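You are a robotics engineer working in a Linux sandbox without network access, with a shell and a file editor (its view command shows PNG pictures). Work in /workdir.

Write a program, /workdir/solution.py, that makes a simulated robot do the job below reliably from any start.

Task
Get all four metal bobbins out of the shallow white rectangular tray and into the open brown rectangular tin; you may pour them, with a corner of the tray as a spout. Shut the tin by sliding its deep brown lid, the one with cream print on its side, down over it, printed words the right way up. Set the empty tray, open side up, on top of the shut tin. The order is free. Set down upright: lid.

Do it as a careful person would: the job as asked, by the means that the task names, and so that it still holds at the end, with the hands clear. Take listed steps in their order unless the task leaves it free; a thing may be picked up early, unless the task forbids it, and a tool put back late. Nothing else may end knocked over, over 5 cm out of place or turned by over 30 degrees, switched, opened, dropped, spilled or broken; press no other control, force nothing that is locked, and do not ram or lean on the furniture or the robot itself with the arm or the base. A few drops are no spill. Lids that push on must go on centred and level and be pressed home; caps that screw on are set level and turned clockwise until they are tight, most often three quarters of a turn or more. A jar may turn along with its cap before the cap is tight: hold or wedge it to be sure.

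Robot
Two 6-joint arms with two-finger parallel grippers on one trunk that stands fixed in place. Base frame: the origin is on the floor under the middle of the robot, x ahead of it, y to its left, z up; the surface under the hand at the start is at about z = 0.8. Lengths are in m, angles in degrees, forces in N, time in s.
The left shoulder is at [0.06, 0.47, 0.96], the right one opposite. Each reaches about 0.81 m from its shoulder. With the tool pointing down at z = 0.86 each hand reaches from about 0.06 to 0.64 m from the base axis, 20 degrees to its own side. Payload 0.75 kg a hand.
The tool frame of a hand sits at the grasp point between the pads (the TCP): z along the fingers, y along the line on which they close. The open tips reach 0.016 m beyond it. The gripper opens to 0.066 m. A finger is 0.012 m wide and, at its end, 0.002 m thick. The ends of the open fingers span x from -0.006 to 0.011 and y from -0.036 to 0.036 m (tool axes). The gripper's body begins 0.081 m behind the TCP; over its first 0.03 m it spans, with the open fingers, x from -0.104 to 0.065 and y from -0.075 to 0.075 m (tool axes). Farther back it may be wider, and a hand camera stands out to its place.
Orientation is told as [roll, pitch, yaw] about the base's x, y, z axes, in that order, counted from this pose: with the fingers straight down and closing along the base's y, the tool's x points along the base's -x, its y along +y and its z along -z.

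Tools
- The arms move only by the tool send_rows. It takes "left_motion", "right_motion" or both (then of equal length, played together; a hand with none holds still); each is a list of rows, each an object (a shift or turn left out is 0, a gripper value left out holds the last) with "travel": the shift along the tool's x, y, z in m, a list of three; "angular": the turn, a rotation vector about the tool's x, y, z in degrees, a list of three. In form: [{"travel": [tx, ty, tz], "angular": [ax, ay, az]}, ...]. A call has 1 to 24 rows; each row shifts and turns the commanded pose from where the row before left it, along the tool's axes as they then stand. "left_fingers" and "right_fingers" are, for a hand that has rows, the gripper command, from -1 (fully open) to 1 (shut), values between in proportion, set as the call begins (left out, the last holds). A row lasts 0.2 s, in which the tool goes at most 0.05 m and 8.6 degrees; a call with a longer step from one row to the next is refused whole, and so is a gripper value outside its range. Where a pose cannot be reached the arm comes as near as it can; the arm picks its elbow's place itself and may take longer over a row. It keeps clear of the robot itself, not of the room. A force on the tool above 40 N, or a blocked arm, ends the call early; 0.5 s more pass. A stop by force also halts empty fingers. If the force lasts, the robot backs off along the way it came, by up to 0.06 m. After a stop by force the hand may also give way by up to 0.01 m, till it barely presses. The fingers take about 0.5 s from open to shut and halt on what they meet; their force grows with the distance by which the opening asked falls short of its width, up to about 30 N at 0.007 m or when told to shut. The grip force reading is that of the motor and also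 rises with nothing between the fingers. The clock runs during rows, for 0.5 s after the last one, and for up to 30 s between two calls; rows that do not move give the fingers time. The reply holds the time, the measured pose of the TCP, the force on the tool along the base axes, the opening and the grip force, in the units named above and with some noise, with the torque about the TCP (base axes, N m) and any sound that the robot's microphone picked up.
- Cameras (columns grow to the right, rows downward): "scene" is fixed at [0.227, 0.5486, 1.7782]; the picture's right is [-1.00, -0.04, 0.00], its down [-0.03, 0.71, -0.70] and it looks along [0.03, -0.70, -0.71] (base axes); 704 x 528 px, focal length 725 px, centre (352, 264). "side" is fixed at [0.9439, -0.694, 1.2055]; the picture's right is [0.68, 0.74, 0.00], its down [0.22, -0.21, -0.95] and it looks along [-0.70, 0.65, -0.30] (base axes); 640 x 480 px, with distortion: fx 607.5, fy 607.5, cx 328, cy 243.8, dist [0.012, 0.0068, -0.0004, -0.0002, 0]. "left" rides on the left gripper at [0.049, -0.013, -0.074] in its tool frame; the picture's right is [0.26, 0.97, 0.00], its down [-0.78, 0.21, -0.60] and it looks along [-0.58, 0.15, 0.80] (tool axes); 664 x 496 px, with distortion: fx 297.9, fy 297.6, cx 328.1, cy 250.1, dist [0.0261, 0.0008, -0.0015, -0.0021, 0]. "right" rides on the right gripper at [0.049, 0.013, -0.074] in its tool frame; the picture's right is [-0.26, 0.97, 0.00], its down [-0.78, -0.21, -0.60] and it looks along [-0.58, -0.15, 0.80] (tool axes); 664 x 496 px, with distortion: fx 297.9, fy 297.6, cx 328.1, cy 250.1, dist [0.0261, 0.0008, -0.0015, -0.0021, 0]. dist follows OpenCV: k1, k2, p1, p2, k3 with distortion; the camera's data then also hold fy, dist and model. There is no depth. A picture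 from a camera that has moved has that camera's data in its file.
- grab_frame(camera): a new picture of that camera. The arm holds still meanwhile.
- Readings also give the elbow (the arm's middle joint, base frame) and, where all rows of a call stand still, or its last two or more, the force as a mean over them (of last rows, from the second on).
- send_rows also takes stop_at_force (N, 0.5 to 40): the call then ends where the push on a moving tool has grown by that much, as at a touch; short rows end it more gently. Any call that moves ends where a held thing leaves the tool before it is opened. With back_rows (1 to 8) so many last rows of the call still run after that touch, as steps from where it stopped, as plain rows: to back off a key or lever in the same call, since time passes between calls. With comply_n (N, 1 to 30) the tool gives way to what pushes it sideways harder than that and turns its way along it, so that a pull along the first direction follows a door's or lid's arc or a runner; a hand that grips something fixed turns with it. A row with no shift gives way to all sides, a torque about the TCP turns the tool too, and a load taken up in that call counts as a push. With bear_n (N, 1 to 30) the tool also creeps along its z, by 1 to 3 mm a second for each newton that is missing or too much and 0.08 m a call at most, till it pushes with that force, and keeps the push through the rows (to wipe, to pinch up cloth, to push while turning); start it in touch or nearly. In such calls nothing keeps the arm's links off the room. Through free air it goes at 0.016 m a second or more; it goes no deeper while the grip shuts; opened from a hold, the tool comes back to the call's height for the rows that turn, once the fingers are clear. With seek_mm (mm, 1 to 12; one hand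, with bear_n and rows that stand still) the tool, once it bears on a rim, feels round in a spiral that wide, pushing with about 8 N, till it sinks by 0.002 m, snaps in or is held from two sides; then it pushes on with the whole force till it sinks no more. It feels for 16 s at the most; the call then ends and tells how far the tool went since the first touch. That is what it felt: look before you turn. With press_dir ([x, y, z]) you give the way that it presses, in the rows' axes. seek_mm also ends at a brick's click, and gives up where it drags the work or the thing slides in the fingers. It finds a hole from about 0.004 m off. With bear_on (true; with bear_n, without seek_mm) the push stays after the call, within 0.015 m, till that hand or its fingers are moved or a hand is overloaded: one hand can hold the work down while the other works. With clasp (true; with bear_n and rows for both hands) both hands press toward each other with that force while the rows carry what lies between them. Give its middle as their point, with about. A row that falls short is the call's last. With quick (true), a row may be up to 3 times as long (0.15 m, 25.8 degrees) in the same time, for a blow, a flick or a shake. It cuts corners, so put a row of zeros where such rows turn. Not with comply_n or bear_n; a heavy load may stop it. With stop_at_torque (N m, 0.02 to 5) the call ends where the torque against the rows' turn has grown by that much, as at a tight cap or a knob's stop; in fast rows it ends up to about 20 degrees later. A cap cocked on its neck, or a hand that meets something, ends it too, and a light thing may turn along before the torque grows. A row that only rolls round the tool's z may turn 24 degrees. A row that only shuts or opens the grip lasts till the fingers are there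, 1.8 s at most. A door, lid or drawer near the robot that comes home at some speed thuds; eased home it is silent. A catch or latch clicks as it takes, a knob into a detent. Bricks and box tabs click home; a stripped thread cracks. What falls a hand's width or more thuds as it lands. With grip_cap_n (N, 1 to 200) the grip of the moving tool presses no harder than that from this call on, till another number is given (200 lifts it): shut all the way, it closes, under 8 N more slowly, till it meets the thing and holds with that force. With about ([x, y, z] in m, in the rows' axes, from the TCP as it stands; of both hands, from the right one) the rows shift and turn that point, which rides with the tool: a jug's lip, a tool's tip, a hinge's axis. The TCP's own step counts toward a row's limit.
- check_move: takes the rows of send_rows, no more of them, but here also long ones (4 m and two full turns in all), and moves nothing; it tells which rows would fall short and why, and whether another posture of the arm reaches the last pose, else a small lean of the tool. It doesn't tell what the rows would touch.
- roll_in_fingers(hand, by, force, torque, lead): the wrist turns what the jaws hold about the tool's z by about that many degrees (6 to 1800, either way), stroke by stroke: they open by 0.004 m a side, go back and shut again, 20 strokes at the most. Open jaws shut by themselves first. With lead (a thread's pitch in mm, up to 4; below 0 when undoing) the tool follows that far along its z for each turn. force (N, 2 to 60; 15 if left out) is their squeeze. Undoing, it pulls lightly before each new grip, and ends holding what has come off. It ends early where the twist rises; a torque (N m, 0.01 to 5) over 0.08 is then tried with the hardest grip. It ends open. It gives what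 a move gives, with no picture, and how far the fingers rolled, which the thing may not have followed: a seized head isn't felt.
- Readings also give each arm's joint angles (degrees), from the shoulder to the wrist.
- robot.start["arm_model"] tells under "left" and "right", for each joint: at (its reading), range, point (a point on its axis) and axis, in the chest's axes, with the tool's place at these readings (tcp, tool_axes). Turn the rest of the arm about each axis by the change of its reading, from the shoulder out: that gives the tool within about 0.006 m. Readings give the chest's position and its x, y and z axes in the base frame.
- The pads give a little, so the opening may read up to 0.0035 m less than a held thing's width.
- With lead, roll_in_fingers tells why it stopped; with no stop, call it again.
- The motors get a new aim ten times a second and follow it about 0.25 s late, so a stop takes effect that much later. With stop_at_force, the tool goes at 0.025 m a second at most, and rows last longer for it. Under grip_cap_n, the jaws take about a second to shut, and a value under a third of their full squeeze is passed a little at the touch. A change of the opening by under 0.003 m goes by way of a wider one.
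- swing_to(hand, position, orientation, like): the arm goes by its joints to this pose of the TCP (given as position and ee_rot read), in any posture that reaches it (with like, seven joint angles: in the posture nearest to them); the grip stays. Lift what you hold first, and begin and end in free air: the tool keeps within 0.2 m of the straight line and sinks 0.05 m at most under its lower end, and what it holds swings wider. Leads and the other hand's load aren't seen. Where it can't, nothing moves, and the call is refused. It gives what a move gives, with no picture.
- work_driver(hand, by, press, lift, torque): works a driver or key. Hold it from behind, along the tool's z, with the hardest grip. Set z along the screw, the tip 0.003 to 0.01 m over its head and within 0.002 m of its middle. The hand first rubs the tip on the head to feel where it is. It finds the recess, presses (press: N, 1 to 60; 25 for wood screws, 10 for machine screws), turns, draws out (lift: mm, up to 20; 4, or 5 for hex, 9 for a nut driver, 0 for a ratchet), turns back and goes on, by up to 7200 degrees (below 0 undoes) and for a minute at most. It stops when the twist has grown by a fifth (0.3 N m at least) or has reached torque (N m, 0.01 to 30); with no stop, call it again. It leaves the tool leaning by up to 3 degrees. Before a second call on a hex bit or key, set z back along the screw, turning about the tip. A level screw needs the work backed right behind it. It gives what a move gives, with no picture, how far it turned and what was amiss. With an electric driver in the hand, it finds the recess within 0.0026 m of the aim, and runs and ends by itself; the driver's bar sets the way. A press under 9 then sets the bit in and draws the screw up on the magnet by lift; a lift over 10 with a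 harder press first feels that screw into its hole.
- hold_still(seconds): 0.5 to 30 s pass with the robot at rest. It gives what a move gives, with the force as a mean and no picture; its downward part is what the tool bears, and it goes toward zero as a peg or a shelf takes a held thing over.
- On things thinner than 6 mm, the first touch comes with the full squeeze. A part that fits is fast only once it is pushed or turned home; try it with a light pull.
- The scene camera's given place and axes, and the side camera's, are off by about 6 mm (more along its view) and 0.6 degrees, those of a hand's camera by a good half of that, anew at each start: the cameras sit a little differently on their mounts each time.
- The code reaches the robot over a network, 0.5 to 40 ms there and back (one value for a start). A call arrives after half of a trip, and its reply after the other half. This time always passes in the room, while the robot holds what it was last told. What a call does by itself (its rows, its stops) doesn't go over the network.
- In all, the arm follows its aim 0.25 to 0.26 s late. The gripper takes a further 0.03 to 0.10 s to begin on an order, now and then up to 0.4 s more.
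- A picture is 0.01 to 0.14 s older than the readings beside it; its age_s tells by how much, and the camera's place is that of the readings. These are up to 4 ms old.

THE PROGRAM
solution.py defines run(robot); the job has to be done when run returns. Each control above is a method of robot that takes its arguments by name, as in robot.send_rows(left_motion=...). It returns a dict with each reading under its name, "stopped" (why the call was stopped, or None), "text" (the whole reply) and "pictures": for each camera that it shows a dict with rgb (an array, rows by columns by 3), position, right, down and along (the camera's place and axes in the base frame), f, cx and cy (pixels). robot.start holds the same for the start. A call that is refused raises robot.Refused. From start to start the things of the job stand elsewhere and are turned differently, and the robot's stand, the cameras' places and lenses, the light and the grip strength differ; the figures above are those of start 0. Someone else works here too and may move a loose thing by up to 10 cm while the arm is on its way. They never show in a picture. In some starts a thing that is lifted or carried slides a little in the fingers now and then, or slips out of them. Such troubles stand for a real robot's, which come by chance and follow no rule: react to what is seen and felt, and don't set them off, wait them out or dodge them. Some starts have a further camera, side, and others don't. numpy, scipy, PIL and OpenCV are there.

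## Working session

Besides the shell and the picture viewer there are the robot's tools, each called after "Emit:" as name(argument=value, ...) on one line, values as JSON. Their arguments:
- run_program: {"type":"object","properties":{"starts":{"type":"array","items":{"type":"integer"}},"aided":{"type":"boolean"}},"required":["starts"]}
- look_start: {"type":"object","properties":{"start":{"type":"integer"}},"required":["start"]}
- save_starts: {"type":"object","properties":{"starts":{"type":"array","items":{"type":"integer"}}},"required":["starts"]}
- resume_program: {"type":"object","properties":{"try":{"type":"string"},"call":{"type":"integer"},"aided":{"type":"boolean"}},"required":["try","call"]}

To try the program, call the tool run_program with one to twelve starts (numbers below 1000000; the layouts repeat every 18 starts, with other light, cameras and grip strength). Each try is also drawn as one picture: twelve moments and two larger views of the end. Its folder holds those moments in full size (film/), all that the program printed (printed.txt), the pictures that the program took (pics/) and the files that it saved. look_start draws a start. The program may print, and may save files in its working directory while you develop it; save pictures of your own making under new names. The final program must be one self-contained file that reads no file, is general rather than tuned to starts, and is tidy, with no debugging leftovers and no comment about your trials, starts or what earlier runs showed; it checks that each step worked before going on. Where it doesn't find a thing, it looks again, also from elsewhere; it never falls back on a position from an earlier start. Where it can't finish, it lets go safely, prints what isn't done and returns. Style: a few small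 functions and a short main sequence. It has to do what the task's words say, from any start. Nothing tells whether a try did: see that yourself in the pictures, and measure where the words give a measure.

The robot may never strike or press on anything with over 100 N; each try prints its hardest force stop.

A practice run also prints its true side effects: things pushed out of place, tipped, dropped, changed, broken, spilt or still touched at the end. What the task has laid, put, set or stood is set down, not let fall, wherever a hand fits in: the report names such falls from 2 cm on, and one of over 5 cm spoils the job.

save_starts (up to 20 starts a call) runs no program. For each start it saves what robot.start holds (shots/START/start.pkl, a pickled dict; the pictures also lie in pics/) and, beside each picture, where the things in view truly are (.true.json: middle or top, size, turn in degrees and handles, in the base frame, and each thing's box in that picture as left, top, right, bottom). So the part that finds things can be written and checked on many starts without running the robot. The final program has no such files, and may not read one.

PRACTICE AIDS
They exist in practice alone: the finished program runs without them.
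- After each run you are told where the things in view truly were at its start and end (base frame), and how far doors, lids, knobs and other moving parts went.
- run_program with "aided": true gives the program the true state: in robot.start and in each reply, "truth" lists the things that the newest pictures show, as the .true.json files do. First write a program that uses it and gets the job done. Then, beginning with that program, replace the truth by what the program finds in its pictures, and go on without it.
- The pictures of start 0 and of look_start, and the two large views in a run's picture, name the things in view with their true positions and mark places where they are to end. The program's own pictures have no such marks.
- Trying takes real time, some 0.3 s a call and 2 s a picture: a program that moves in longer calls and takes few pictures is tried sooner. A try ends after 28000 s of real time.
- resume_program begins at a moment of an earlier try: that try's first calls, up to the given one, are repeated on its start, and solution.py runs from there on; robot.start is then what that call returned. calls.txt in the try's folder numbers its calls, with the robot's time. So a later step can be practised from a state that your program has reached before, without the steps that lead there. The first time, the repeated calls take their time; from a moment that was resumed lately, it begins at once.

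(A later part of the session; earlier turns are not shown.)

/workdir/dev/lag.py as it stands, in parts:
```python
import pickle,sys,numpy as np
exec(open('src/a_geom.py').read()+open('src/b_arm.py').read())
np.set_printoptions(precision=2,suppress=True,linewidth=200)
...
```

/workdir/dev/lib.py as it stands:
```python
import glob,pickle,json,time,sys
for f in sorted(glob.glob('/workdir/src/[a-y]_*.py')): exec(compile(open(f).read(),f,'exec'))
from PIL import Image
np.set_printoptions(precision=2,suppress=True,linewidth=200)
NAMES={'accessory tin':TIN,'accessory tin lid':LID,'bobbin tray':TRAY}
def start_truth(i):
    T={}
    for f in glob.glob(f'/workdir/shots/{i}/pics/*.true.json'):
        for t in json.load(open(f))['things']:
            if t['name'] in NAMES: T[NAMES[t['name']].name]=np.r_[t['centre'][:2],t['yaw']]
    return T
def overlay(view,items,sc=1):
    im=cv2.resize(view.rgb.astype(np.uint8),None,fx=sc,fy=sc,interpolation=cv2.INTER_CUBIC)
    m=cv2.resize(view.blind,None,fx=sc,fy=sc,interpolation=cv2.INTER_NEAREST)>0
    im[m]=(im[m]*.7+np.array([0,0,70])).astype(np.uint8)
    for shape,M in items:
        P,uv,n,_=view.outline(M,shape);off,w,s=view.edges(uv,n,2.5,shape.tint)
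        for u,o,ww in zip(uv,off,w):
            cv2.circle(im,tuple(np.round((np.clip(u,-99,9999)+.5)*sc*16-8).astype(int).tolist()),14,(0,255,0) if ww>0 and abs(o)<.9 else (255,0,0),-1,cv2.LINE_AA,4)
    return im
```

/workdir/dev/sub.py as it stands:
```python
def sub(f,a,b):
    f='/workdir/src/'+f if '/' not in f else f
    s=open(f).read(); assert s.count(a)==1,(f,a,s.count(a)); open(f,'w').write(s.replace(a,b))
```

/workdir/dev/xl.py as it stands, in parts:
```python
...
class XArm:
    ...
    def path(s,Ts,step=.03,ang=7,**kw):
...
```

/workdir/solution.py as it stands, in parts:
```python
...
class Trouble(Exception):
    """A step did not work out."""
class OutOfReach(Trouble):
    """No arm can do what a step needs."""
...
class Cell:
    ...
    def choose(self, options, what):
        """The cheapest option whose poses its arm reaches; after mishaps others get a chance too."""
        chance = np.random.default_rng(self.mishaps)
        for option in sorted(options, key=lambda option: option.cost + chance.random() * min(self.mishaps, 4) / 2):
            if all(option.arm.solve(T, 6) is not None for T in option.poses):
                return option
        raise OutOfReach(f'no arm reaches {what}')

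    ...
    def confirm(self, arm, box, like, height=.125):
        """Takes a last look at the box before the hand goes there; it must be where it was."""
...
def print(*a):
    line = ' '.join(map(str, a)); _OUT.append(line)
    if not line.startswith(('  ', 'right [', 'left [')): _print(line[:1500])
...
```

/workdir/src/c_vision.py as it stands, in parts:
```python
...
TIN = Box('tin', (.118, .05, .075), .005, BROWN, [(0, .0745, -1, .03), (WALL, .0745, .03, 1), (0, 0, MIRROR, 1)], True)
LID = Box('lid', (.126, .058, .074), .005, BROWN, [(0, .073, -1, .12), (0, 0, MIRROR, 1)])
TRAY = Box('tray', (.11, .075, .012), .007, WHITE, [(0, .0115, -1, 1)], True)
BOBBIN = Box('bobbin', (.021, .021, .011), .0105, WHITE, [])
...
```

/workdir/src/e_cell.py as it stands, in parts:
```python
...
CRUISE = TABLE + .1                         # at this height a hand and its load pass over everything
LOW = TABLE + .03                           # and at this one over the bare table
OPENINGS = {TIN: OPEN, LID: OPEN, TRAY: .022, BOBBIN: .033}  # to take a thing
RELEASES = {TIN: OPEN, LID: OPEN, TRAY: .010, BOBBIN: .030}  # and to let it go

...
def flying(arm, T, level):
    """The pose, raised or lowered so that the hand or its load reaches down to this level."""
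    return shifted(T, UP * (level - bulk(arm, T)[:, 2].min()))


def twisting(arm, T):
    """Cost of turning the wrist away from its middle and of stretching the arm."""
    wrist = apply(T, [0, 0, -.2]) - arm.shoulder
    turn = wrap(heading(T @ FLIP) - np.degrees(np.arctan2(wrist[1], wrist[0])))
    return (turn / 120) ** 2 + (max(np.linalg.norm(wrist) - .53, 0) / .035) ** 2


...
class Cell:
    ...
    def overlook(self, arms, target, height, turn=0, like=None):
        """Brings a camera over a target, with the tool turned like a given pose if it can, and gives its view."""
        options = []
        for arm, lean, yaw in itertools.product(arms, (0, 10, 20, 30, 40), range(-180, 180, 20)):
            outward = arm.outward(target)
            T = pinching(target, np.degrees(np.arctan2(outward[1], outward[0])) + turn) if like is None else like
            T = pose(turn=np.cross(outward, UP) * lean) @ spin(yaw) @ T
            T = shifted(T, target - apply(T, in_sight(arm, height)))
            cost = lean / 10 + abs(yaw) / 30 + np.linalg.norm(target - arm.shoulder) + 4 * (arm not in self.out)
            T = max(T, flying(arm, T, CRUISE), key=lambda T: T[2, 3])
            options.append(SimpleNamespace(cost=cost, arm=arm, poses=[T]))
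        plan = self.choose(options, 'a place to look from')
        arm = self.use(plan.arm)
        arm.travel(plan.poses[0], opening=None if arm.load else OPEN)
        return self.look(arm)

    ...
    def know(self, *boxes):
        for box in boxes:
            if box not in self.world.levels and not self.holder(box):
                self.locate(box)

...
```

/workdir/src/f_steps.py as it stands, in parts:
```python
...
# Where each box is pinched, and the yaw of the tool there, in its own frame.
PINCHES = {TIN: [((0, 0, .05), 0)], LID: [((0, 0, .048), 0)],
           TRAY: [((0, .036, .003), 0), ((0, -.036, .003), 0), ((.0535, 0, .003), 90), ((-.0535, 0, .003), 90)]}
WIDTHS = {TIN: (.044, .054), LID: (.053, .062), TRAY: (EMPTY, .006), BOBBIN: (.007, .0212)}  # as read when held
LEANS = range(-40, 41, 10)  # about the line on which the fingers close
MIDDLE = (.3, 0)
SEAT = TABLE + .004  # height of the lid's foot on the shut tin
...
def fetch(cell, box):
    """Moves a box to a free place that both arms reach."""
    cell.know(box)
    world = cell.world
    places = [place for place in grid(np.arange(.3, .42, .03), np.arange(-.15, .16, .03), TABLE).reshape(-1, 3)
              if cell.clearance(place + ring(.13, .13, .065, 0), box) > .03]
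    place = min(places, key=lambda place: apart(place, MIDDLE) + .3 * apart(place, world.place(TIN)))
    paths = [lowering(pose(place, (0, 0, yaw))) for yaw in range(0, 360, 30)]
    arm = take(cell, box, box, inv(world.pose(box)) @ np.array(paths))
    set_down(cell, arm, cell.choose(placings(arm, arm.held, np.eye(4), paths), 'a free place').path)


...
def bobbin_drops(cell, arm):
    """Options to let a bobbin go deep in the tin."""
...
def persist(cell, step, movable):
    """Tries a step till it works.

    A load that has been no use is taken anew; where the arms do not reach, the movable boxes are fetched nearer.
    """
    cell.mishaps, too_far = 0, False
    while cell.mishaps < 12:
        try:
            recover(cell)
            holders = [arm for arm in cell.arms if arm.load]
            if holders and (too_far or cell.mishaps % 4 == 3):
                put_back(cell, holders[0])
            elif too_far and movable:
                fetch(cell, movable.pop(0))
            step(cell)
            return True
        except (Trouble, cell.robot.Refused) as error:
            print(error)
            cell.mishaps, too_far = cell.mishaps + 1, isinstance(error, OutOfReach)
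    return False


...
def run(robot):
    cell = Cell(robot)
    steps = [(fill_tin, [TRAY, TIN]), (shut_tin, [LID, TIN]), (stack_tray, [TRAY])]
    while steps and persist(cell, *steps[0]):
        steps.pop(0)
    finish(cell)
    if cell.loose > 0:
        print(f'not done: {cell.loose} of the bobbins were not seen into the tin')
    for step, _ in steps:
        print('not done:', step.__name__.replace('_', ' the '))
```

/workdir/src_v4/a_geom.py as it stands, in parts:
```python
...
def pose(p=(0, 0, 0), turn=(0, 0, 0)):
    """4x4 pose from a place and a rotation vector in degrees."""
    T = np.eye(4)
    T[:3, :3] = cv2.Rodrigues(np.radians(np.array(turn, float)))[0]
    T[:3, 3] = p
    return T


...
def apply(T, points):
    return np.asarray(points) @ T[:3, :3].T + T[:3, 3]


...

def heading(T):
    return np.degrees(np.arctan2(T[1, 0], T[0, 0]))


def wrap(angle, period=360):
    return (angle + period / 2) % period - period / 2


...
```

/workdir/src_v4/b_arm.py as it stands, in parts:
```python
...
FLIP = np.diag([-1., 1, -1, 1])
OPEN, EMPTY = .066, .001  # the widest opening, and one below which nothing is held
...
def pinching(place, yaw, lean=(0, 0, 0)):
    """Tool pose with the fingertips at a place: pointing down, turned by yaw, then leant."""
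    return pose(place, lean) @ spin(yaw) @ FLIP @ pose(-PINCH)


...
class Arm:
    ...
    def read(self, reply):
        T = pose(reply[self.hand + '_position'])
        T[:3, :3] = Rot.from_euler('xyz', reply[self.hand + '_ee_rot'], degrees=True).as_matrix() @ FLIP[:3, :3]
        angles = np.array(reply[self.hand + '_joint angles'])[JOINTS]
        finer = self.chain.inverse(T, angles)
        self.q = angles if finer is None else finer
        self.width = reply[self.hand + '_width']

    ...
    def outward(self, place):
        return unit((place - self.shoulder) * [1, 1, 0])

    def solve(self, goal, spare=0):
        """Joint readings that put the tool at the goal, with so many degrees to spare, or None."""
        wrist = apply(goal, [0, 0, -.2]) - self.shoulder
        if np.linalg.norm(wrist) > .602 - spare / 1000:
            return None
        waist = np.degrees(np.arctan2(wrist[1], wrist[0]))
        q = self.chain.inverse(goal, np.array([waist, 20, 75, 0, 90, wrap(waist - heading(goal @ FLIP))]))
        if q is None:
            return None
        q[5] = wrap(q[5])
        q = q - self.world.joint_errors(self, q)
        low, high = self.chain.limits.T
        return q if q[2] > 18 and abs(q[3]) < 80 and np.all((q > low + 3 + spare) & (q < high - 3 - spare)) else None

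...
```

```bash
cd /workdir; grep -l "spares" -r shots/0 start0 | head; grep -rho '"name": "[^"]*"' shots/*/pics/*.true.json | sort | uniq -c | sort -rn | head -40; grep -n "stopped" runs/017_start172/debug.txt | grep '!!' | sed 's/left_position.*right_position/right_position/' | cut -c1-700; grep -v "      g" runs/017_start171/debug.txt | cut -c1-170 | sed -n 20,140p
```

```text
    144 "name": "full bobbin"
    144 "name": "empty bobbin"
    104 "name": "leather strap"
     72 "name": "bobbin tray"
     72 "name": "accessory tin"
     72 "name": "accessory tin lid"
     64 "name": "leather tab"
     36 "name": "heavy thread spool"
     32 "name": "leather panel"
     20 "name": "leather wax tin"
      8 "name": "hand wheel"
      8 "name": "folding knee lever arm"
      8 "name": "clutch knob"
      4 "name": "stitch width slider"
      4 "name": "stitch length lever"
      4 "name": "sponge"
      4 "name": "nail brush"
      4 "name": "dip dish"
100:   !! stopped 171 stopped in row 5 (right hand): the force on the tool passed its limit at 40 N (the readings are from after the stop); the commanded pose is now the measured one :: time: 322.1 | right_position: [0.5631, -0.0283, 0.9367] | right_ee_rot: [10.2, -28.9, 24.3] | right_ft_force: [-25.1, -22.3, -6.0] | right_ft_torque: [0.11, -0.33, -0.01] | right_width: 0.0656 | right_finger_force: 0.0 | right_joint angles: [40.7, 50.2, 0.0, 39.2, 2.3, 60.2, 13.1] | right_elbow: [0.2622, -0.295, 1.1042] | right joints allow a turn about the tool's z of: [160.0, -180.0] | chest position: [0.0002, 0.0, 0.96] | chest axes: [[1.0, 0.0, 0.0], [0.0, 1.0, 0.0], [0.0, 0.0, 1.0]] | stops so far: 1, th
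115:   !! stopped 202 stopped in row 5 (right hand): the force on the tool passed its limit at 40 N (the readings are from after the stop); the commanded pose is now the measured one :: time: 387.9 | right_position: [0.5634, -0.0252, 0.9306] | right_ee_rot: [11.7, -27.9, 20.8] | right_ft_force: [-24.6, -20.4, -5.0] | right_ft_torque: [0.08, -0.27, 0.02] | right_width: 0.0656 | right_finger_force: 0.0 | right_joint angles: [40.9, 51.5, 0.0, 37.8, 2.2, 60.7, 16.6] | right_elbow: [0.2684, -0.2913, 1.0979] | right joints allow a turn about the tool's z of: [150.0, -190.0] | chest position: [0.0002, 0.0, 0.96] | chest axes: [[1.0, 0.0, 0.0], [0.0, 1.0, 0.0], [0.0, 0.0, 1.0]] | stops so far: 2, th
300:   !! stopped 584 stopped in row 5 (right hand): the force on the tool passed its limit at 40 N (the readings are from after the stop); the commanded pose is now the measured one :: time: 1167.4 | right_position: [0.5615, -0.0233, 0.9334] | right_ee_rot: [20.9, -23.0, 0.1] | right_ft_force: [-23.8, -20.5, -4.2] | right_ft_torque: [-0.12, 0.03, 0.01] | right_width: 0.0656 | right_finger_force: 0.0 | right_joint angles: [41.2, 50.7, 0.0, 39.1, 2.0, 59.6, 36.2] | right_elbow: [0.2613, -0.2936, 1.1045] | right joints allow a turn about the tool's z of: [130.0, -210.0] | chest position: [0.0002, 0.0, 0.96] | chest axes: [[1.0, 0.0, 0.0], [0.0, 1.0, 0.0], [0.0, 0.0, 1.0]] | stops so far: 3, th
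   spot 46 left lid True share 0.85 at 0.401 -0.200 33.3 moved 0.3 true err [ 3.3 -0.3] 0.3
   spot 46 left tin True share 0.88 at 0.436 -0.010 9.0 moved 0.2 true err [3. 2.] -0.0
   bobbins 46 [1.4 4. ] [1.9 4. ] [1.4 3.5]
   spot 48 left tray True share 1.00 at 0.381 0.184 90.3 moved 0.2 true err [1.2 3.4] 0.3
   bobbins 48 [0.9 3.5]
   grip 56 left 0 -> 0.0192 force 32.8
   grip 68 left 0.03 -> 0.0305 force 0.1
SAB bobbin on table
   spot 76 left tray True share 1.00 at 0.380 0.186 90.2 moved 1.5 true err [1.2 3.6] 0.2
   spot 76 left tray True share 1.00 at 0.380 0.186 90.2 moved 0.2 true err [1.2 3.8] 0.2
   spot 76 left lid True share 0.85 at 0.402 -0.200 33.3 moved 0.1 true err [ 3.5 -0.3] 0.3
   spot 76 left tin True share 0.89 at 0.436 -0.010 9.0 moved 0.1 true err [3.  1.9] -0.0
   bobbins 76 [1.1 4.4] [1.1 3.9]
   spot 78 left tray True share 0.94 at 0.379 0.186 90.3 moved 0.6 true err [0.5 3.9] 0.3
   bobbins 78 [1.1 3.9]
   grip 86 left 0 -> 0.0195 force 32.8
   spot 92 left tin True share 0.97 at 0.436 -0.010 9.0 moved 0.3 true err [2.6 2.3] 0.0
   grip 100 left 0.03 -> 0.0304 force 0.1
   spot 106 left tray True share 1.00 at 0.379 0.187 90.2 moved 1.2 true err [0.9 4. ] 0.2
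   spot 106 left tray True share 1.00 at 0.379 0.187 90.2 moved 0.2 true err [0.9 4.2] 0.2
   spot 106 left lid True share 0.85 at 0.401 -0.200 33.3 moved 0.1 true err [3.4 0.1] 0.3
   spot 106 left tin True share 0.89 at 0.436 -0.010 9.0 moved 0.0 true err [2.6 2.3] 0.0
   bobbins 106 [0.7 4.7]
   spot 108 left tray True share 0.99 at 0.378 0.187 90.3 moved 0.7 true err [0.1 4. ] 0.3
   bobbins 108 [0.7 3.7]
   grip 116 left 0 -> 0.0196 force 32.6
   spot 122 left tin True share 0.99 at 0.435 -0.010 9.1 moved 0.3 true err [2.3 2.5] 0.1
   grip 130 left 0.03 -> 0.0299 force 0.0
   spot 136 left tray True share 1.00 at 0.378 0.188 90.4 moved 1.2 true err [-0.   4.2] 0.4
   spot 136 left tray True share 1.00 at 0.378 0.188 90.4 moved 0.2 true err [0.  4.4] 0.4
   spot 136 left lid True share 0.85 at 0.401 -0.200 33.4 moved 0.0 true err [3.2 0.3] 0.4
   spot 136 left tin True share 0.89 at 0.435 -0.010 9.1 moved 0.0 true err [2.3 2.5] 0.1
   bobbins 136
   spot 138 left tray True share 1.00 at 0.378 0.188 90.4 moved 0.0 true err [-0.1  4.2] 0.4
   spot 138 left lid True share 0.81 at 0.401 -0.200 33.4 moved 0.1 true err [3.1 0.5] 0.4
   spot 138 left tin True share 0.81 at 0.435 -0.009 9.1 moved 0.0 true err [2.2 2.6] 0.1
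   bobbins 138
   spot 140 left tray True share 1.00 at 0.378 0.188 90.4 moved 0.0 true err [-0.3  4.3] 0.4
   bobbins 140
   spot 142 left lid True share 0.99 at 0.401 -0.200 33.4 moved 0.1 true err [3.1 0.5] 0.4
   spot 142 left tin True share 0.83 at 0.435 -0.010 9.1 moved 0.3 true err [2.4 2.4] 0.1
   spot 142 left tray True share 0.93 at 0.378 0.188 90.3 moved 0.4 true err [0.4 3.8] 0.3
   bobbins 142 [2.4 3.5]
   spot 144 left tin True share 0.95 at 0.436 -0.010 9.1 moved 0.1 true err [2.5 2.4] 0.1
   bobbins 144 [1.4 3. ]
   grip 152 left 0 -> 0.0193 force 32.8
   spot 158 left tin True share 0.97 at 0.435 -0.009 9.1 moved 0.2 true err [2.5 2.5] 0.1
   grip 166 left 0.03 -> 0.0305 force 0.1
   spot 172 left tray True share 1.00 at 0.378 0.188 90.4 moved 0.0 true err [0.4 3.9] 0.4
   spot 172 left tray True share 1.00 at 0.378 0.188 90.4 moved 0.2 true err [0.4 4. ] 0.4
   spot 172 left lid True share 0.85 at 0.401 -0.199 33.4 moved 0.0 true err [3.3 0.6] 0.4
   spot 172 left tin True share 0.89 at 0.435 -0.009 9.1 moved 0.0 true err [2.5 2.5] 0.1
   bobbins 172
SAB far
   spot 175 right lid True share 1.00 at 0.401 -0.200 33.4 moved 0.3 true err [3.2 0.4] 0.4
   spot 177 right lid True share 1.00 at 0.401 -0.200 33.4 moved 0.1 true err [3.2 0.5] 0.4
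   spot 177 right tray True share 1.00 at 0.379 0.189 90.4 moved 1.0 true err [0.6 4.6] 0.4
   spot 179 right lid True share 0.99 at 0.402 -0.198 33.5 moved 0.1 true err [4.3 1.9] 0.5
   grip 185 right 0 -> 0.0573 force 32.4
   load 191 lid change [ 0.03  0.67 -0.31 -0.03 -1.13  0.13] rel [149.4  61.4 101. ] dyaw 50.0 tilt 0 0 base [0.433, -0.012, 0.837] est-true [ 3.   2.2 -0.1]
   spot 202 right lid True share 0.97 at 0.302 -0.089 59.6 moved 0.9 true err [2.7 3.1] 0.6
   spot 204 right tin True share 1.00 at 0.436 -0.009 9.1 moved 0.3 true err [3.  3.2] 0.1
   spot 204 right lid True share 0.97 at 0.302 -0.089 59.5 moved 0.4 true err [2.9 2.9] 0.5
   spot 206 right tin True share 1.00 at 0.435 -0.009 9.1 moved 0.5 true err [2.4 2.6] 0.1
   spot 206 right tray True share 1.00 at 0.378 0.188 90.4 moved 0.4 true err [0.5 4.3] 0.4
   spot 208 right lid True share 0.84 at 0.302 -0.089 59.4 moved 0.2 true err [3.  3.1] 0.4
   spot 208 right tin True share 0.85 at 0.436 -0.009 9.1 moved 0.4 true err [2.5 2.8] 0.1
   spot 208 right tray True share 0.87 at 0.378 0.188 90.3 moved 0.3 true err [0.3 3.8] 0.3
   grip 214 right 0 -> 0.0569 force 33.3
   load 220 lid change [ 0.01  0.81  2.83  0.02 -0.27 -0.18] rel [ 33.  125.4 134. ] dyaw 0.0 tilt 0 0 base [0.433, -0.012, 0.837] est-true [2.5 2.6 0.6]
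   spot 220 right tin True share 1.00 at 0.435 -0.009 9.0 moved 0.0 true err [2.3 2.7] 0.0
   load 222 lid change [ 0.51  0.16  0.06 -0.01 -0.08  0.02] rel [-15.5  29.8 128. ] dyaw 0.0 tilt 23 0 base [0.433, -0.012, 0.837] est-true [2.7 2.4 0.9]
   spot 251 right lid True share 1.00 at 0.428 -0.003 9.1 moved 2.7 true err [-0.2  1.5] 0.1
SAB far
   spot 256 left tray True share 1.00 at 0.378 0.188 90.3 moved 0.1 true err [0.3 3.8] 0.3
   spot 256 left lid True share 0.95 at 0.429 -0.002 9.1 moved 1.5 true err [1.3 1.6] 0.1
   grip 264 left 0 -> 0.0018 force 32.9
   load 274 tray change [ 1.05  0.2  -6.09  1.2   0.14  0.13] rel [ 112.9 -112.    58. ] dyaw -69.0 tilt 0 0 base [0.428, -0.004, 0.842] est-true [2.1 4.1 1. ]
   grip 279 left 0.01 -> 0.0096 force 0.1
   spot 285 left tray True share 1.00 at 0.300 0.090 119.9 moved 0.5 true err [1.2 4.6] -0.1
   spot 287 left lid True share 1.00 at 0.429 -0.002 9.1 moved 0.2 true err [1.4 1.7] 0.1
   spot 287 left tray True share 0.99 at 0.301 0.087 119.9 moved 2.4 true err [1.6 2.2] -0.1
   spot 289 left lid True share 1.00 at 0.430 -0.002 9.0 moved 0.8 true err [1.7 2. ] 0.0
   spot 291 left tray True share 0.99 at 0.300 0.088 119.9 moved 0.2 true err [1.3 2.7] -0.1
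   grip 299 left 0 -> 0.0017 force 33.1
   !! stopped 307 stopped in row 3 (left hand): the held thing left the tool; the commanded pose is now the measured one :: time: 439.1 | left_position: [0.3263, 0.0432, 
stopped in row 3 (left hand): the held thing left the tool; the commanded pose is now the measured one
   grip 308 left 0.012 -> 0.012 force 0.0
   spot 311 left tray True share 1.00 at 0.321 0.064 108.1 moved 31.4 true err [1.8 3.9] 0.1
   spot 313 left tray True share 0.78 at 0.319 0.063 108.1 moved 1.8 true err [0.1 3.4] 0.1
   grip 321 left 0 -> 0.0015 force 32.8
   load 331 tray change [-0.1   2.25 -2.93 -0.33  0.64 -0.16] rel [ 1.  -0.2 71. ] dyaw -2.0 tilt 1 0 base [0.429, -0.008, 0.842] est-true [1.4 9.3 1.4]
   grip 336 left 0.01 -> 0.0096 force 0.0
   spot 341 left tray True share 0.98 at 0.428 -0.005 8.5 moved 2.7 true err [-0.3  4.9] 0.5
right [ 0.3   0.11 -0.05 -0.55 -1.26 -1.45  0.16 -0.08] [ 0.94  0.85 -1.3  -0.08 -0.16 -0.03]
left [ 0.42 -0.14  0.42 -1.88 -0.76 -0.49  0.41 -0.27] [-0.8  -2.   -0.04 -0.16 -0.25 -0.51]
```

```bash
cd /workdir; cat > /tmp/e.py <<'E'
exec(open('/workdir/dev/sub.py').read())
sub('e_cell.py',"""OPENINGS = {TIN: OPEN, LID: OPEN, TRAY: .022, BOBBIN: .033}  # to take a thing
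RELEASES = {TIN: OPEN, LID: OPEN, TRAY: .010, BOBBIN: .030}  # and to let it go""","""OPENINGS = {LID: OPEN, TRAY: .022, BOBBIN: .033}  # to take a thing
RELEASES = {LID: OPEN, TRAY: .010, BOBBIN: .030}  # and to let it go""")
sub('e_cell.py','''def twisting(arm, T):
    """Cost of turning the wrist away from its middle and of stretching the arm."""
    wrist = apply(T, [0, 0, -.2]) - arm.shoulder
    turn = wrap(heading(T @ FLIP) - np.degrees(np.arctan2(wrist[1], wrist[0])))
    return (turn / 120) ** 2 + (max(np.linalg.norm(wrist) - .53, 0) / .035) ** 2
''','''def stretching(arm, T):
    """Cost of a nearly straight arm, whose friction reads as a large force."""
    return (max(np.linalg.norm(arm.wrist(T)) - .53, 0) / .035) ** 2


def twisting(arm, T):
    """Cost of turning the wrist away from its middle and of stretching the arm."""
    return (wrap(heading(T @ FLIP) - bearing(arm.wrist(T))) / 120) ** 2 + stretching(arm, T)
''')
sub('a_geom.py','''def heading(T):
    return np.degrees(np.arctan2(T[1, 0], T[0, 0]))
''','''def bearing(way):
    return np.degrees(np.arctan2(way[1], way[0]))


def heading(T):
    return bearing(T[:, 0])
''')
sub('b_arm.py','''    def solve(self, goal, spare=0):''','''    def wrist(self, T):
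        """Where the wrist is from the shoulder, with the tool at this pose."""
        return apply(T, [0, 0, -.2]) - self.shoulder

    def solve(self, goal, spare=0):''')
sub('b_arm.py','''        wrist = apply(goal, [0, 0, -.2]) - self.shoulder
        if np.linalg.norm(wrist) > .602 - spare / 1000:
            return None
        waist = np.degrees(np.arctan2(wrist[1], wrist[0]))
''','''        if np.linalg.norm(self.wrist(goal)) > .602 - spare / 1000:
            return None
        waist = bearing(self.wrist(goal))
''')
sub('e_cell.py',"T = pinching(target, np.degrees(np.arctan2(outward[1], outward[0])) + turn) if like is None else like","T = pinching(target, bearing(outward) + turn) if like is None else like")
sub('e_cell.py','''            cost = lean / 10 + abs(yaw) / 30 + np.linalg.norm(target - arm.shoulder) + 4 * (arm not in self.out)
            T = max(T, flying(arm, T, CRUISE), key=lambda T: T[2, 3])
            options.append(SimpleNamespace(cost=cost, arm=arm, poses=[T]))
''','''            T = max(T, flying(arm, T, CRUISE), key=lambda T: T[2, 3])
            cost = lean / 10 + abs(yaw) / 30 + np.linalg.norm(target - arm.shoulder) + 4 * (arm not in self.out)
            options.append(SimpleNamespace(cost=cost + stretching(arm, T) / 2, arm=arm, poses=[T]))
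''')
sub('f_steps.py',"PINCHES = {TIN: [((0, 0, .05), 0)], LID: [((0, 0, .048), 0)],","PINCHES = {LID: [((0, 0, .048), 0)],")
sub('f_steps.py',"WIDTHS = {TIN: (.044, .054), LID:","WIDTHS = {LID:")
sub('f_steps.py',"MIDDLE = (.3, 0)","MIDDLE = (.32, 0)")
sub('f_steps.py',"np.arange(.3, .42, .03)","np.arange(.32, .42, .03)")
sub('f_steps.py','''    cell.know(box)
    world = cell.world
    places =''','''    cell.know(box)
    world = cell.world
    places =''')
sub('f_steps.py','''    A load that has been no use is taken anew; where the arms do not reach, the movable boxes are fetched nearer.
''','''    A load that has been no use is taken anew; where the arms do not reach, the movable box is fetched nearer.
''')
sub('f_steps.py','''            elif too_far and movable:
                fetch(cell, movable.pop(0))
''','''            elif too_far:
                fetch(cell, movable)
''')
sub('f_steps.py',"steps = [(fill_tin, [TRAY, TIN]), (shut_tin, [LID, TIN]), (stack_tray, [TRAY])]","steps = [(fill_tin, TRAY), (shut_tin, LID), (stack_tray, TRAY)]")
E
python3 /tmp/e.py; grep -n "arctan2" src/*.py
```

```text
src/a_geom.py:57:    return np.degrees(np.arctan2(way[1], way[0]))
```

```bash
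cd /workdir; cat > /tmp/e.py <<'E'
exec(open('/workdir/dev/sub.py').read())
sub('f_steps.py',"cell.mishaps + 1, isinstance(error, OutOfReach)","cell.mishaps + 1, isinstance(error, OutOfReach) and not too_far")
E
python3 /tmp/e.py; cat > dev/sab3.py <<'E'


_K = dict(far={}, stack=0)
def _far(step, n):
    def f(cell):
        k = _K['far'][step] = _K['far'].get(step, 0) + 1
        if k <= n:
            cell.know(LID, TIN)
            raise OutOfReach('SAB far')
        step(cell)
    f.__name__ = step.__name__
    return f
_set_down = set_down
def set_down(cell, arm, path):
    if arm.load is TRAY and path[-1][2, 3] > .85 and not _K['stack']:
        _set_down(cell, arm, [T @ pose((0, .021, 0)) for T in path]); _K['stack'] = 1; print('SAB off centre')
    else: _set_down(cell, arm, path)
def _never(cell, arm):
    cell.confirm(arm, TIN, cell.choose(bobbin_drops(cell, arm), 'the tin').poses[0], .095); cell.mishaps += 3
    raise Trouble('SAB never')
_run0 = _run
def _run(robot):
    global fill_tin, drop_bobbin
    if int(abs(robot.start['left_position'][0]) * 1e4) % 4 == 1: drop_bobbin = _never
    else: fill_tin = _far(fill_tin, 1)
    _run0(robot)
E
sh dev/build.sh; cat dev/sab3.py >> solution.py; python3 -m py_compile solution.py
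```

```text
1313 solution.py
```

Emit:
run_program(starts=[162,165,166,171,173,178], aided=true)

```text
start 162: the program ran to its end; ended at 90 s after 50 calls; force stops 0; side effects: none; picture: runs/018_start162/film.png
truly, at the start (base frame, m): full bobbin middle [0.363, -0.077, 0.809], turned -90.0 degrees; accessory tin middle [0.324, -0.233, 0.837], turned -105.0 degrees; empty bobbin middle [0.363, -0.127, 0.809], turned -90.0 degrees; empty bobbin middle [0.397, -0.127, 0.809], turned -90.0 degrees; full bobbin middle [0.397, -0.077, 0.809], turned -90.0 degrees; accessory tin lid middle [0.358, -0.46, 0.837], turned -109.0 degrees; bobbin tray middle [0.38, -0.102, 0.806], turned -90.0 degrees; folding knee lever arm middle [0.701, 0.578, 0.851], turned to -0.0 degrees (shut 0.0, open 80.0); hand wheel middle [0.81, 0.534, 1.037], turned to 0.0 degrees (shut 0.0, open 360.0); repair ticket middle [0.734, 0.365, 0.801]; knee lever middle [0.556, 0.578, 0.657], turned to -0.0 degrees (shut 0.0, open 12.0); leather panel middle [0.57, -0.4, 0.801], turned -87.0 degrees
truly, at the end (base frame, m): full bobbin middle [0.361, -0.079, 0.809], turned -90.0 degrees; accessory tin middle [0.324, -0.233, 0.837], turned -105.0 degrees; empty bobbin middle [0.361, -0.129, 0.809], turned -90.0 degrees; empty bobbin middle [0.397, -0.13, 0.809], turned -90.0 degrees; full bobbin middle [0.395, -0.08, 0.809], turned -90.0 degrees; accessory tin lid middle [0.358, -0.46, 0.837], turned -109.0 degrees; bobbin tray middle [0.378, -0.104, 0.806], turned -90.0 degrees; leather panel middle [0.57, -0.4, 0.801], turned -87.0 degrees; leather wax tin middle [0.56, -0.55, 0.811], turned -90.0 degrees
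truly, parts that move: folding knee lever arm turns from 0 (shut) to 80 (open) degrees: -0 at the start, -0 to -0 on the way, -0 at the end; hand wheel turns from 0 (shut) to 360 (open) degrees: 0 at the start, 0 to 0 on the way, 0 at the end; knee lever turns from 0 (shut) to 12 (open) degrees: -0 at the start, -0 to -0 on the way, -0 at the end
SAB never
SAB never
SAB never
not done: 4 of the bobbins were not seen into the tin
not done: fill the tin
not done: shut the tin
not done: stack the tray
real 143 cpu 24 calls 50

start 165: the program ran to its end; ended at 446 s after 302 calls; force stops 0; side effects: none; picture: runs/018_start165/film.png
truly, at the start (base frame, m): full bobbin middle [0.363, 0.26, 0.809], turned -90.0 degrees; accessory tin middle [0.441, 0.055, 0.837], turned 59.0 degrees; empty bobbin middle [0.363, 0.21, 0.809], turned -90.0 degrees; empty bobbin middle [0.397, 0.21, 0.809], turned -90.0 degrees; full bobbin middle [0.397, 0.26, 0.809], turned -90.0 degrees; accessory tin lid middle [0.382, -0.185, 0.837], turned -98.0 degrees; bobbin tray middle [0.38, 0.235, 0.806], turned -90.0 degrees; leather strap middle [0.58, 0.36, 0.801], turned -86.0 degrees; leather strap middle [0.575, 0.3, 0.801], turned -95.0 degrees; leather tab middle [0.56, 0.24, 0.801], turned -83.0 degrees; heavy thread spool middle [0.67, 0.2, 0.822], turned -90.0 degrees
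truly, at the end (base frame, m): accessory tin middle [0.448, 0.061, 0.837], turned 59.0 degrees; accessory tin lid middle [0.448, 0.061, 0.842], turned -121.0 degrees; bobbin tray middle [0.445, 0.057, 0.885], turned -120.0 degrees; leather wax tin middle [0.56, -0.45, 0.811], turned -90.0 degrees; leather strap middle [0.58, 0.36, 0.801], turned -86.0 degrees; leather panel middle [0.57, -0.3, 0.801], turned -87.0 degrees; sponge middle [0.57, -0.58, 0.816]; leather strap middle [0.575, 0.3, 0.801], turned -95.0 degrees; leather tab middle [0.56, 0.24, 0.801], turned -83.0 degrees
SAB far
the right hand met something
SAB off centre
the tray is not squarely on the tin
real 703 cpu 74 calls 302

start 166: the program ran to its end; ended at 114 s after 51 calls; force stops 0; side effects: none; picture: runs/018_start166/film.png
truly, at the start (base frame, m): full bobbin middle [0.363, 0.117, 0.809], turned -90.0 degrees; accessory tin middle [0.432, -0.048, 0.837], turned -150.0 degrees; empty bobbin middle [0.363, 0.067, 0.809], turned -90.0 degrees; empty bobbin middle [0.397, 0.067, 0.809], turned -90.0 degrees; full bobbin middle [0.397, 0.117, 0.809], turned -90.0 degrees; accessory tin lid middle [0.414, -0.22, 0.837], turned 129.0 degrees; bobbin tray middle [0.38, 0.092, 0.806], turned -90.0 degrees; leather panel middle [0.57, -0.25, 0.801], turned -87.0 degrees; leather tab middle [0.56, 0.097, 0.801], turned -83.0 degrees; leather strap middle [0.575, 0.157, 0.801], turned -95.0 degrees; leather wax tin middle [0.56, -0.4, 0.811], turned -90.0 degrees; leather strap middle [0.58, 0.217, 0.801], turned -86.0 degrees
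truly, at the end (base frame, m): full bobbin middle [0.362, 0.116, 0.809], turned -90.0 degrees; accessory tin middle [0.432, -0.048, 0.837], turned -150.0 degrees; empty bobbin middle [0.362, 0.066, 0.809], turned -90.0 degrees; empty bobbin middle [0.395, 0.064, 0.809], turned -90.0 degrees; full bobbin middle [0.396, 0.116, 0.809], turned -90.0 degrees; accessory tin lid middle [0.414, -0.22, 0.837], turned 129.0 degrees; bobbin tray middle [0.379, 0.091, 0.806], turned -90.0 degrees; leather wax tin middle [0.56, -0.4, 0.811], turned -90.0 degrees; sponge middle [0.57, -0.53, 0.816]; leather panel middle [0.57, -0.25, 0.801], turned -87.0 degrees; leather strap middle [0.58, 0.217, 0.801], turned -86.0 degrees
SAB never
SAB never
SAB never
not done: 4 of the bobbins were not seen into the tin
not done: fill the tin
not done: shut the tin
not done: stack the tray
real 186 cpu 25 calls 51

start 171: the program ran to its end; ended at 1141 s after 664 calls; force stops 2, the hardest at 40 N; side effects: none; picture: runs/018_start171/film.png
truly, at the start (base frame, m): full bobbin middle [0.363, 0.206, 0.809], turned -90.0 degrees; accessory tin middle [0.433, -0.012, 0.837], turned -171.0 degrees; empty bobbin middle [0.363, 0.156, 0.809], turned -90.0 degrees; empty bobbin middle [0.397, 0.156, 0.809], turned -90.0 degrees; full bobbin middle [0.397, 0.206, 0.809], turned -90.0 degrees; accessory tin lid middle [0.398, -0.2, 0.837], turned -147.0 degrees; bobbin tray middle [0.38, 0.181, 0.806], turned -90.0 degrees; leather tab middle [0.56, 0.186, 0.801], turned -83.0 degrees; leather strap middle [0.575, 0.246, 0.801], turned -95.0 degrees; leather strap middle [0.58, 0.306, 0.801], turned -86.0 degrees; heavy thread spool middle [0.67, 0.146,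 0.822], turned -90.0 degrees
truly, at the end (base frame, m): full bobbin middle [0.423, -0.024, 0.82], turned -172.0 degrees; accessory tin middle [0.433, -0.012, 0.837], turned -171.0 degrees; accessory tin lid middle [0.325, -0.255, 0.829], turned -157.0 degrees; bobbin tray middle [0.318, 0.094, 0.806], turned -91.0 degrees; leather panel middle [0.57, -0.4, 0.801], turned -87.0 degrees; leather wax tin middle [0.56, -0.55, 0.811], turned -90.0 degrees; leather strap middle [0.58, 0.306, 0.801], turned -86.0 degrees; leather strap middle [0.575, 0.246, 0.801], turned -95.0 degrees; leather tab middle [0.56, 0.186, 0.801], turned -83.0 degrees
SAB far
the right hand met something
the lid has been moved
stopped in row 4 (right hand): the held thing left the tool; the commanded pose is now the measured one
the lid is not to be found
the lid is not to be found
the lid is not to be found
the lid is not to be found
the lid is not to be found
the lid is not to be found
the lid has been moved
stopped in row 3 (right hand): the force on the tool passed its limit at 40 N (the readings are from after the stop); the commanded pose is now the measured one
stopped in row 2 (right hand): the force on the tool passed its limit at 40 N (the readings are from after the stop); the commanded pose is now the measured one
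not done: shut the tin
not done: stack the tray
real 1941 cpu 301 calls 664

start 173: the program ran to its end; ended at 112 s after 51 calls; force stops 0; side effects: none; picture: runs/018_start173/film.png
truly, at the start (base frame, m): full bobbin middle [0.363, -0.006, 0.809], turned -90.0 degrees; accessory tin middle [0.275, -0.243, 0.837], turned 59.0 degrees; empty bobbin middle [0.363, -0.056, 0.809], turned -90.0 degrees; empty bobbin middle [0.397, -0.056, 0.809], turned -90.0 degrees; full bobbin middle [0.397, -0.006, 0.809], turned -90.0 degrees; accessory tin lid middle [0.467, -0.346, 0.837], turned -88.0 degrees; bobbin tray middle [0.38, -0.031, 0.806], turned -90.0 degrees; leather wax tin middle [0.56, -0.45, 0.811], turned -90.0 degrees; leather tab middle [0.56, -0.026, 0.801], turned -83.0 degrees; leather strap middle [0.575, 0.034, 0.801], turned -95.0 degrees; leather strap middle [0.58, 0.094, 0.801], turned -86.0 degrees; sponge middle [0.57, -0.58, 0.816]; leather panel middle [0.57, -0.3, 0.801], turned -87.0 degrees
truly, at the end (base frame, m): full bobbin middle [0.361, -0.013, 0.809], turned -90.0 degrees; accessory tin middle [0.275, -0.243, 0.837], turned 59.0 degrees; empty bobbin middle [0.364, -0.055, 0.809], turned -89.0 degrees; empty bobbin middle [0.395, -0.062, 0.809], turned -90.0 degrees; full bobbin middle [0.395, -0.012, 0.809], turned -90.0 degrees; accessory tin lid middle [0.467, -0.346, 0.837], turned -88.0 degrees; bobbin tray middle [0.378, -0.039, 0.806], turned -90.0 degrees; leather wax tin middle [0.56, -0.45, 0.811], turned -90.0 degrees; sponge middle [0.57, -0.58, 0.816]; leather panel middle [0.57, -0.3, 0.801], turned -87.0 degrees
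SAB never
SAB never
SAB never
not done: 4 of the bobbins were not seen into the tin
not done: fill the tin
not done: shut the tin
not done: stack the tray
real 169 cpu 28 calls 51

start 178: the program ran to its end; ended at 418 s after 283 calls; force stops 0; side effects: none; picture: runs/018_start178/film.png
truly, at the start (base frame, m): full bobbin middle [0.413, 0.146, 0.809], turned -90.0 degrees; accessory tin middle [0.336, -0.052, 0.837], turned -166.0 degrees; empty bobbin middle [0.413, 0.096, 0.809], turned -90.0 degrees; empty bobbin middle [0.447, 0.096, 0.809], turned -90.0 degrees; full bobbin middle [0.447, 0.146, 0.809], turned -90.0 degrees; accessory tin lid middle [0.501, -0.134, 0.837], turned 116.0 degrees; bobbin tray middle [0.43, 0.121, 0.806], turned -90.0 degrees
truly, at the end (base frame, m): accessory tin middle [0.33, -0.045, 0.837], turned -166.0 degrees; accessory tin lid middle [0.33, -0.045, 0.842], turned 14.0 degrees; bobbin tray middle [0.329, -0.05, 0.885], turned -167.0 degrees; leather wax tin middle [0.61, -0.45, 0.811], turned -90.0 degrees; leather panel middle [0.62, -0.3, 0.801], turned -87.0 degrees; sponge middle [0.62, -0.58, 0.816]
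SAB far
SAB off centre
the tray is not squarely on the tin
real 658 cpu 66 calls 283
```

```bash
cd /workdir; grep -n "" runs/018_start171/debug.txt | sed 's/left_position.*right_position/right_position/' | cut -c1-260 | grep -n -B32 -A12 "held thing left" | cut -d: -f2- | head -80; cat dev/t18.py | head -40
```

```text
   spot 168 left tray True share 1.00 at 0.319 0.097 -90.7 moved 6.5 true err [1.4 3.2] 0.3
   spot 168 left tray True share 1.00 at 0.319 0.097 -90.7 moved 0.2 true err [1.4 3.4] 0.3
   spot 168 left lid True share 1.00 at 0.401 -0.200 33.1 moved 0.1 true err [ 3.  -0.3] 0.1
   spot 168 left tin True share 0.87 at 0.436 -0.011 8.8 moved 0.0 true err [2.9 1.2] -0.2
   bobbins 168
   spot 171 right tin True share 1.00 at 0.436 -0.011 8.8 moved 0.1 true err [2.8 1.1] -0.2
   spot 171 right lid True share 0.94 at 0.400 -0.201 33.0 moved 1.0 true err [ 2.1 -0.8] -0.0
   spot 173 right tin True share 1.00 at 0.435 -0.012 8.7 moved 0.2 true err [2.  0.4] -0.3
   spot 173 right tray True share 0.93 at 0.319 0.096 -90.8 moved 0.1 true err [1.2 2.1] 0.2
   spot 175 right lid True share 1.00 at 0.400 -0.201 33.0 moved 0.1 true err [ 2.1 -0.7] -0.0
   spot 177 right lid True share 1.00 at 0.400 -0.200 33.0 moved 0.4 true err [ 2.3 -0.4] -0.0
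   spot 177 right tray True share 1.00 at 0.320 0.097 -90.6 moved 0.9 true err [1.9 3. ] 0.4
   spot 179 right lid True share 1.00 at 0.401 -0.199 33.0 moved 0.7 true err [2.9 0.5] 0.0
   spot 179 right tray True share 0.80 at 0.319 0.097 -90.7 moved 0.1 true err [1.5 2.6] 0.3
      g181 z 0.897 err [ 1.2 -1.8 -1.5] [-0.1 -0.2 -0.2] F 6.6 w 0.066 
      g182 z 0.884 err [-0.3  0.8  8.5] [ 0.6 -0.8  0.4] F 15.9 w 0.066 
the right hand met something
      g183 z 0.898 err [-1.4  0.8 -0.6] [0.  0.1 0.4] F -9.3 w 0.066 
      g184 z 0.910 err [-0.7 -1.8 -1.4] [ 0.1  0.2 -0.2] F -9.2 w 0.066 
   spot 187 right lid False share 0.00 at 0.401 -0.199 33.0 moved 0.0 true err [22.7 60.6] -4.0
   spot 189 right lid True share 1.00 at 0.380 -0.258 36.6 moved 62.4 true err [2.4 1.5] -0.4
   spot 191 right lid True share 1.00 at 0.380 -0.259 36.6 moved 0.4 true err [2.4 1.2] -0.4
the lid has been moved
   spot 193 right lid True share 1.00 at 0.381 -0.259 36.6 moved 0.1 true err [2.5 1.2] -0.4
      g195 z 0.897 err [-1.7  2.3 -2.5] [0.2 0.2 0. ] F 7.5 w 0.066 
      g196 z 0.884 err [-1.7 -1.3 -1.1] [-0.5  0.4  0.7] F 4.8 w 0.066 
      g197 z 0.872 err [-0.2 -0.5 -1. ] [-0.1  0.   0.4] F 4.8 w 0.066 
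      g198 z 0.863 err [-1.  -1.4 -2. ] [-0.3  0.3  0.3] F 2.4 w 0.066 
   grip 199 right 0 -> 0.0572 force 32.9
      g200 z 0.867 err [-2.4 -0.6 -3.5] [-0.1  0.5  0.1] F -10.4 w 0.0572 rel [ 92.8 234.4   3. ] dyaw 27.0 tilt 0 0 base [0.433, -0.012, 0.837] est-true [ 1.1 -2.1 -2.5]
      g201 z 0.879 err [-1.6  0.5  0.4] [0.2 0.2 0.2] F -12.3 w 0.0572 rel [ 92.8 234.4  19. ] dyaw 27.0 tilt 0 0 base [0.433, -0.012, 0.837] est-true [ 1.7 -1.2 -2.5]
      g202 z 0.896 err [-1.5  0.4 -1.9] [0.2 0.2 0.2] F -11.1 w 0.0572 rel [ 92.8 234.4  33. ] dyaw 27.0 tilt 0 0 base [0.433, -0.012, 0.837] est-true [ 1.8 -1.4 -1.9]
175:   !! stopped 203 stopped in row 4 (right hand): the held thing left the tool; the commanded pose is now the measured one :: time: 301.1 | right_position: [0.3738, -0.2636, 0.9667] | right_ee_rot: [1.3, -18.5, 34.2] | right_ft_force: [-0.9, -0.7, -0.6] | r
176:stopped in row 4 (right hand): the held thing left the tool; the commanded pose is now the measured one
   grip 204 right 0.0122 -> 0.0119 force 0.1
   spot 206 right lid False share 0.00 at 0.379 -0.260 36.2 moved 0.0 true err [66.8  1.6] 14.2
   spot 208 right lid False share 0.00 at 0.379 -0.260 36.2 moved 0.0 true err [66.8  1.6] 14.2
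   spot 210 right lid False share 0.00 at 0.379 -0.260 36.2 moved 0.0 true err [66.8  1.6] 14.2
   spot 212 right lid False share 0.00 at 0.379 -0.260 36.2 moved 0.0 true err [66.8  1.6] 14.2
   spot 214 right lid False share 0.00 at 0.379 -0.260 36.2 moved 0.0 true err [66.8  1.6] 14.2
   spot 216 right lid False share 0.00 at 0.379 -0.260 36.2 moved 0.0 true err [66.8  1.6] 14.2
   spot 221 right lid False share 0.00 at 0.379 -0.260 36.2 moved 0.0 true err [66.8  1.6] 14.2
   spot 223 right lid False share 0.00 at 0.379 -0.260 36.2 moved 0.0 true err [66.8  1.6] 14.2
   spot 225 right lid False share 0.00 at 0.379 -0.260 36.2 moved 0.0 true err [66.8  1.6] 14.2
   spot 227 right lid False share 0.00 at 0.379 -0.260 36.2 moved 0.0 true err [66.8  1.6] 14.2
   spot 229 right lid False share 0.00 at 0.379 -0.260 36.2 moved 0.0 true err [66.8  1.6] 14.2
exec(open('/workdir/dev/lib.py').read())
import re,os
for run in sorted(glob.glob('runs/01[014]_*')):
    if not os.path.exists(run+'/log.pkl'): continue
    s,L=pickle.load(open(run+'/log.pkl','rb'));txt=open(run+('/debug.txt' if os.path.exists(run+'/debug.txt') else '/printed.txt')).read()
    o=''
    for m in re.finditer(r'load (\d+) (\w+) change \[([^\]]*)\]',txt):
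        c=np.array(m[3].split(),float);e=next(e for e in L if e['n']==int(m[1]));g=inv(e['load'][1])
        if np.linalg.norm(c[:3])>2.4 or not c.any():
            p=apply(g,PINCH);d=apply(nudge(c*[1e-3,1e-3,1e-3,1,1,1]),p)-p
            o+=f'\n    {m[1]} {m[2]} at pinch {(d*1000).round(1)} rot {c[3:].round(1)} tool z in box {g[:3,2].round(2)}'
    print(run[5:],o)
```

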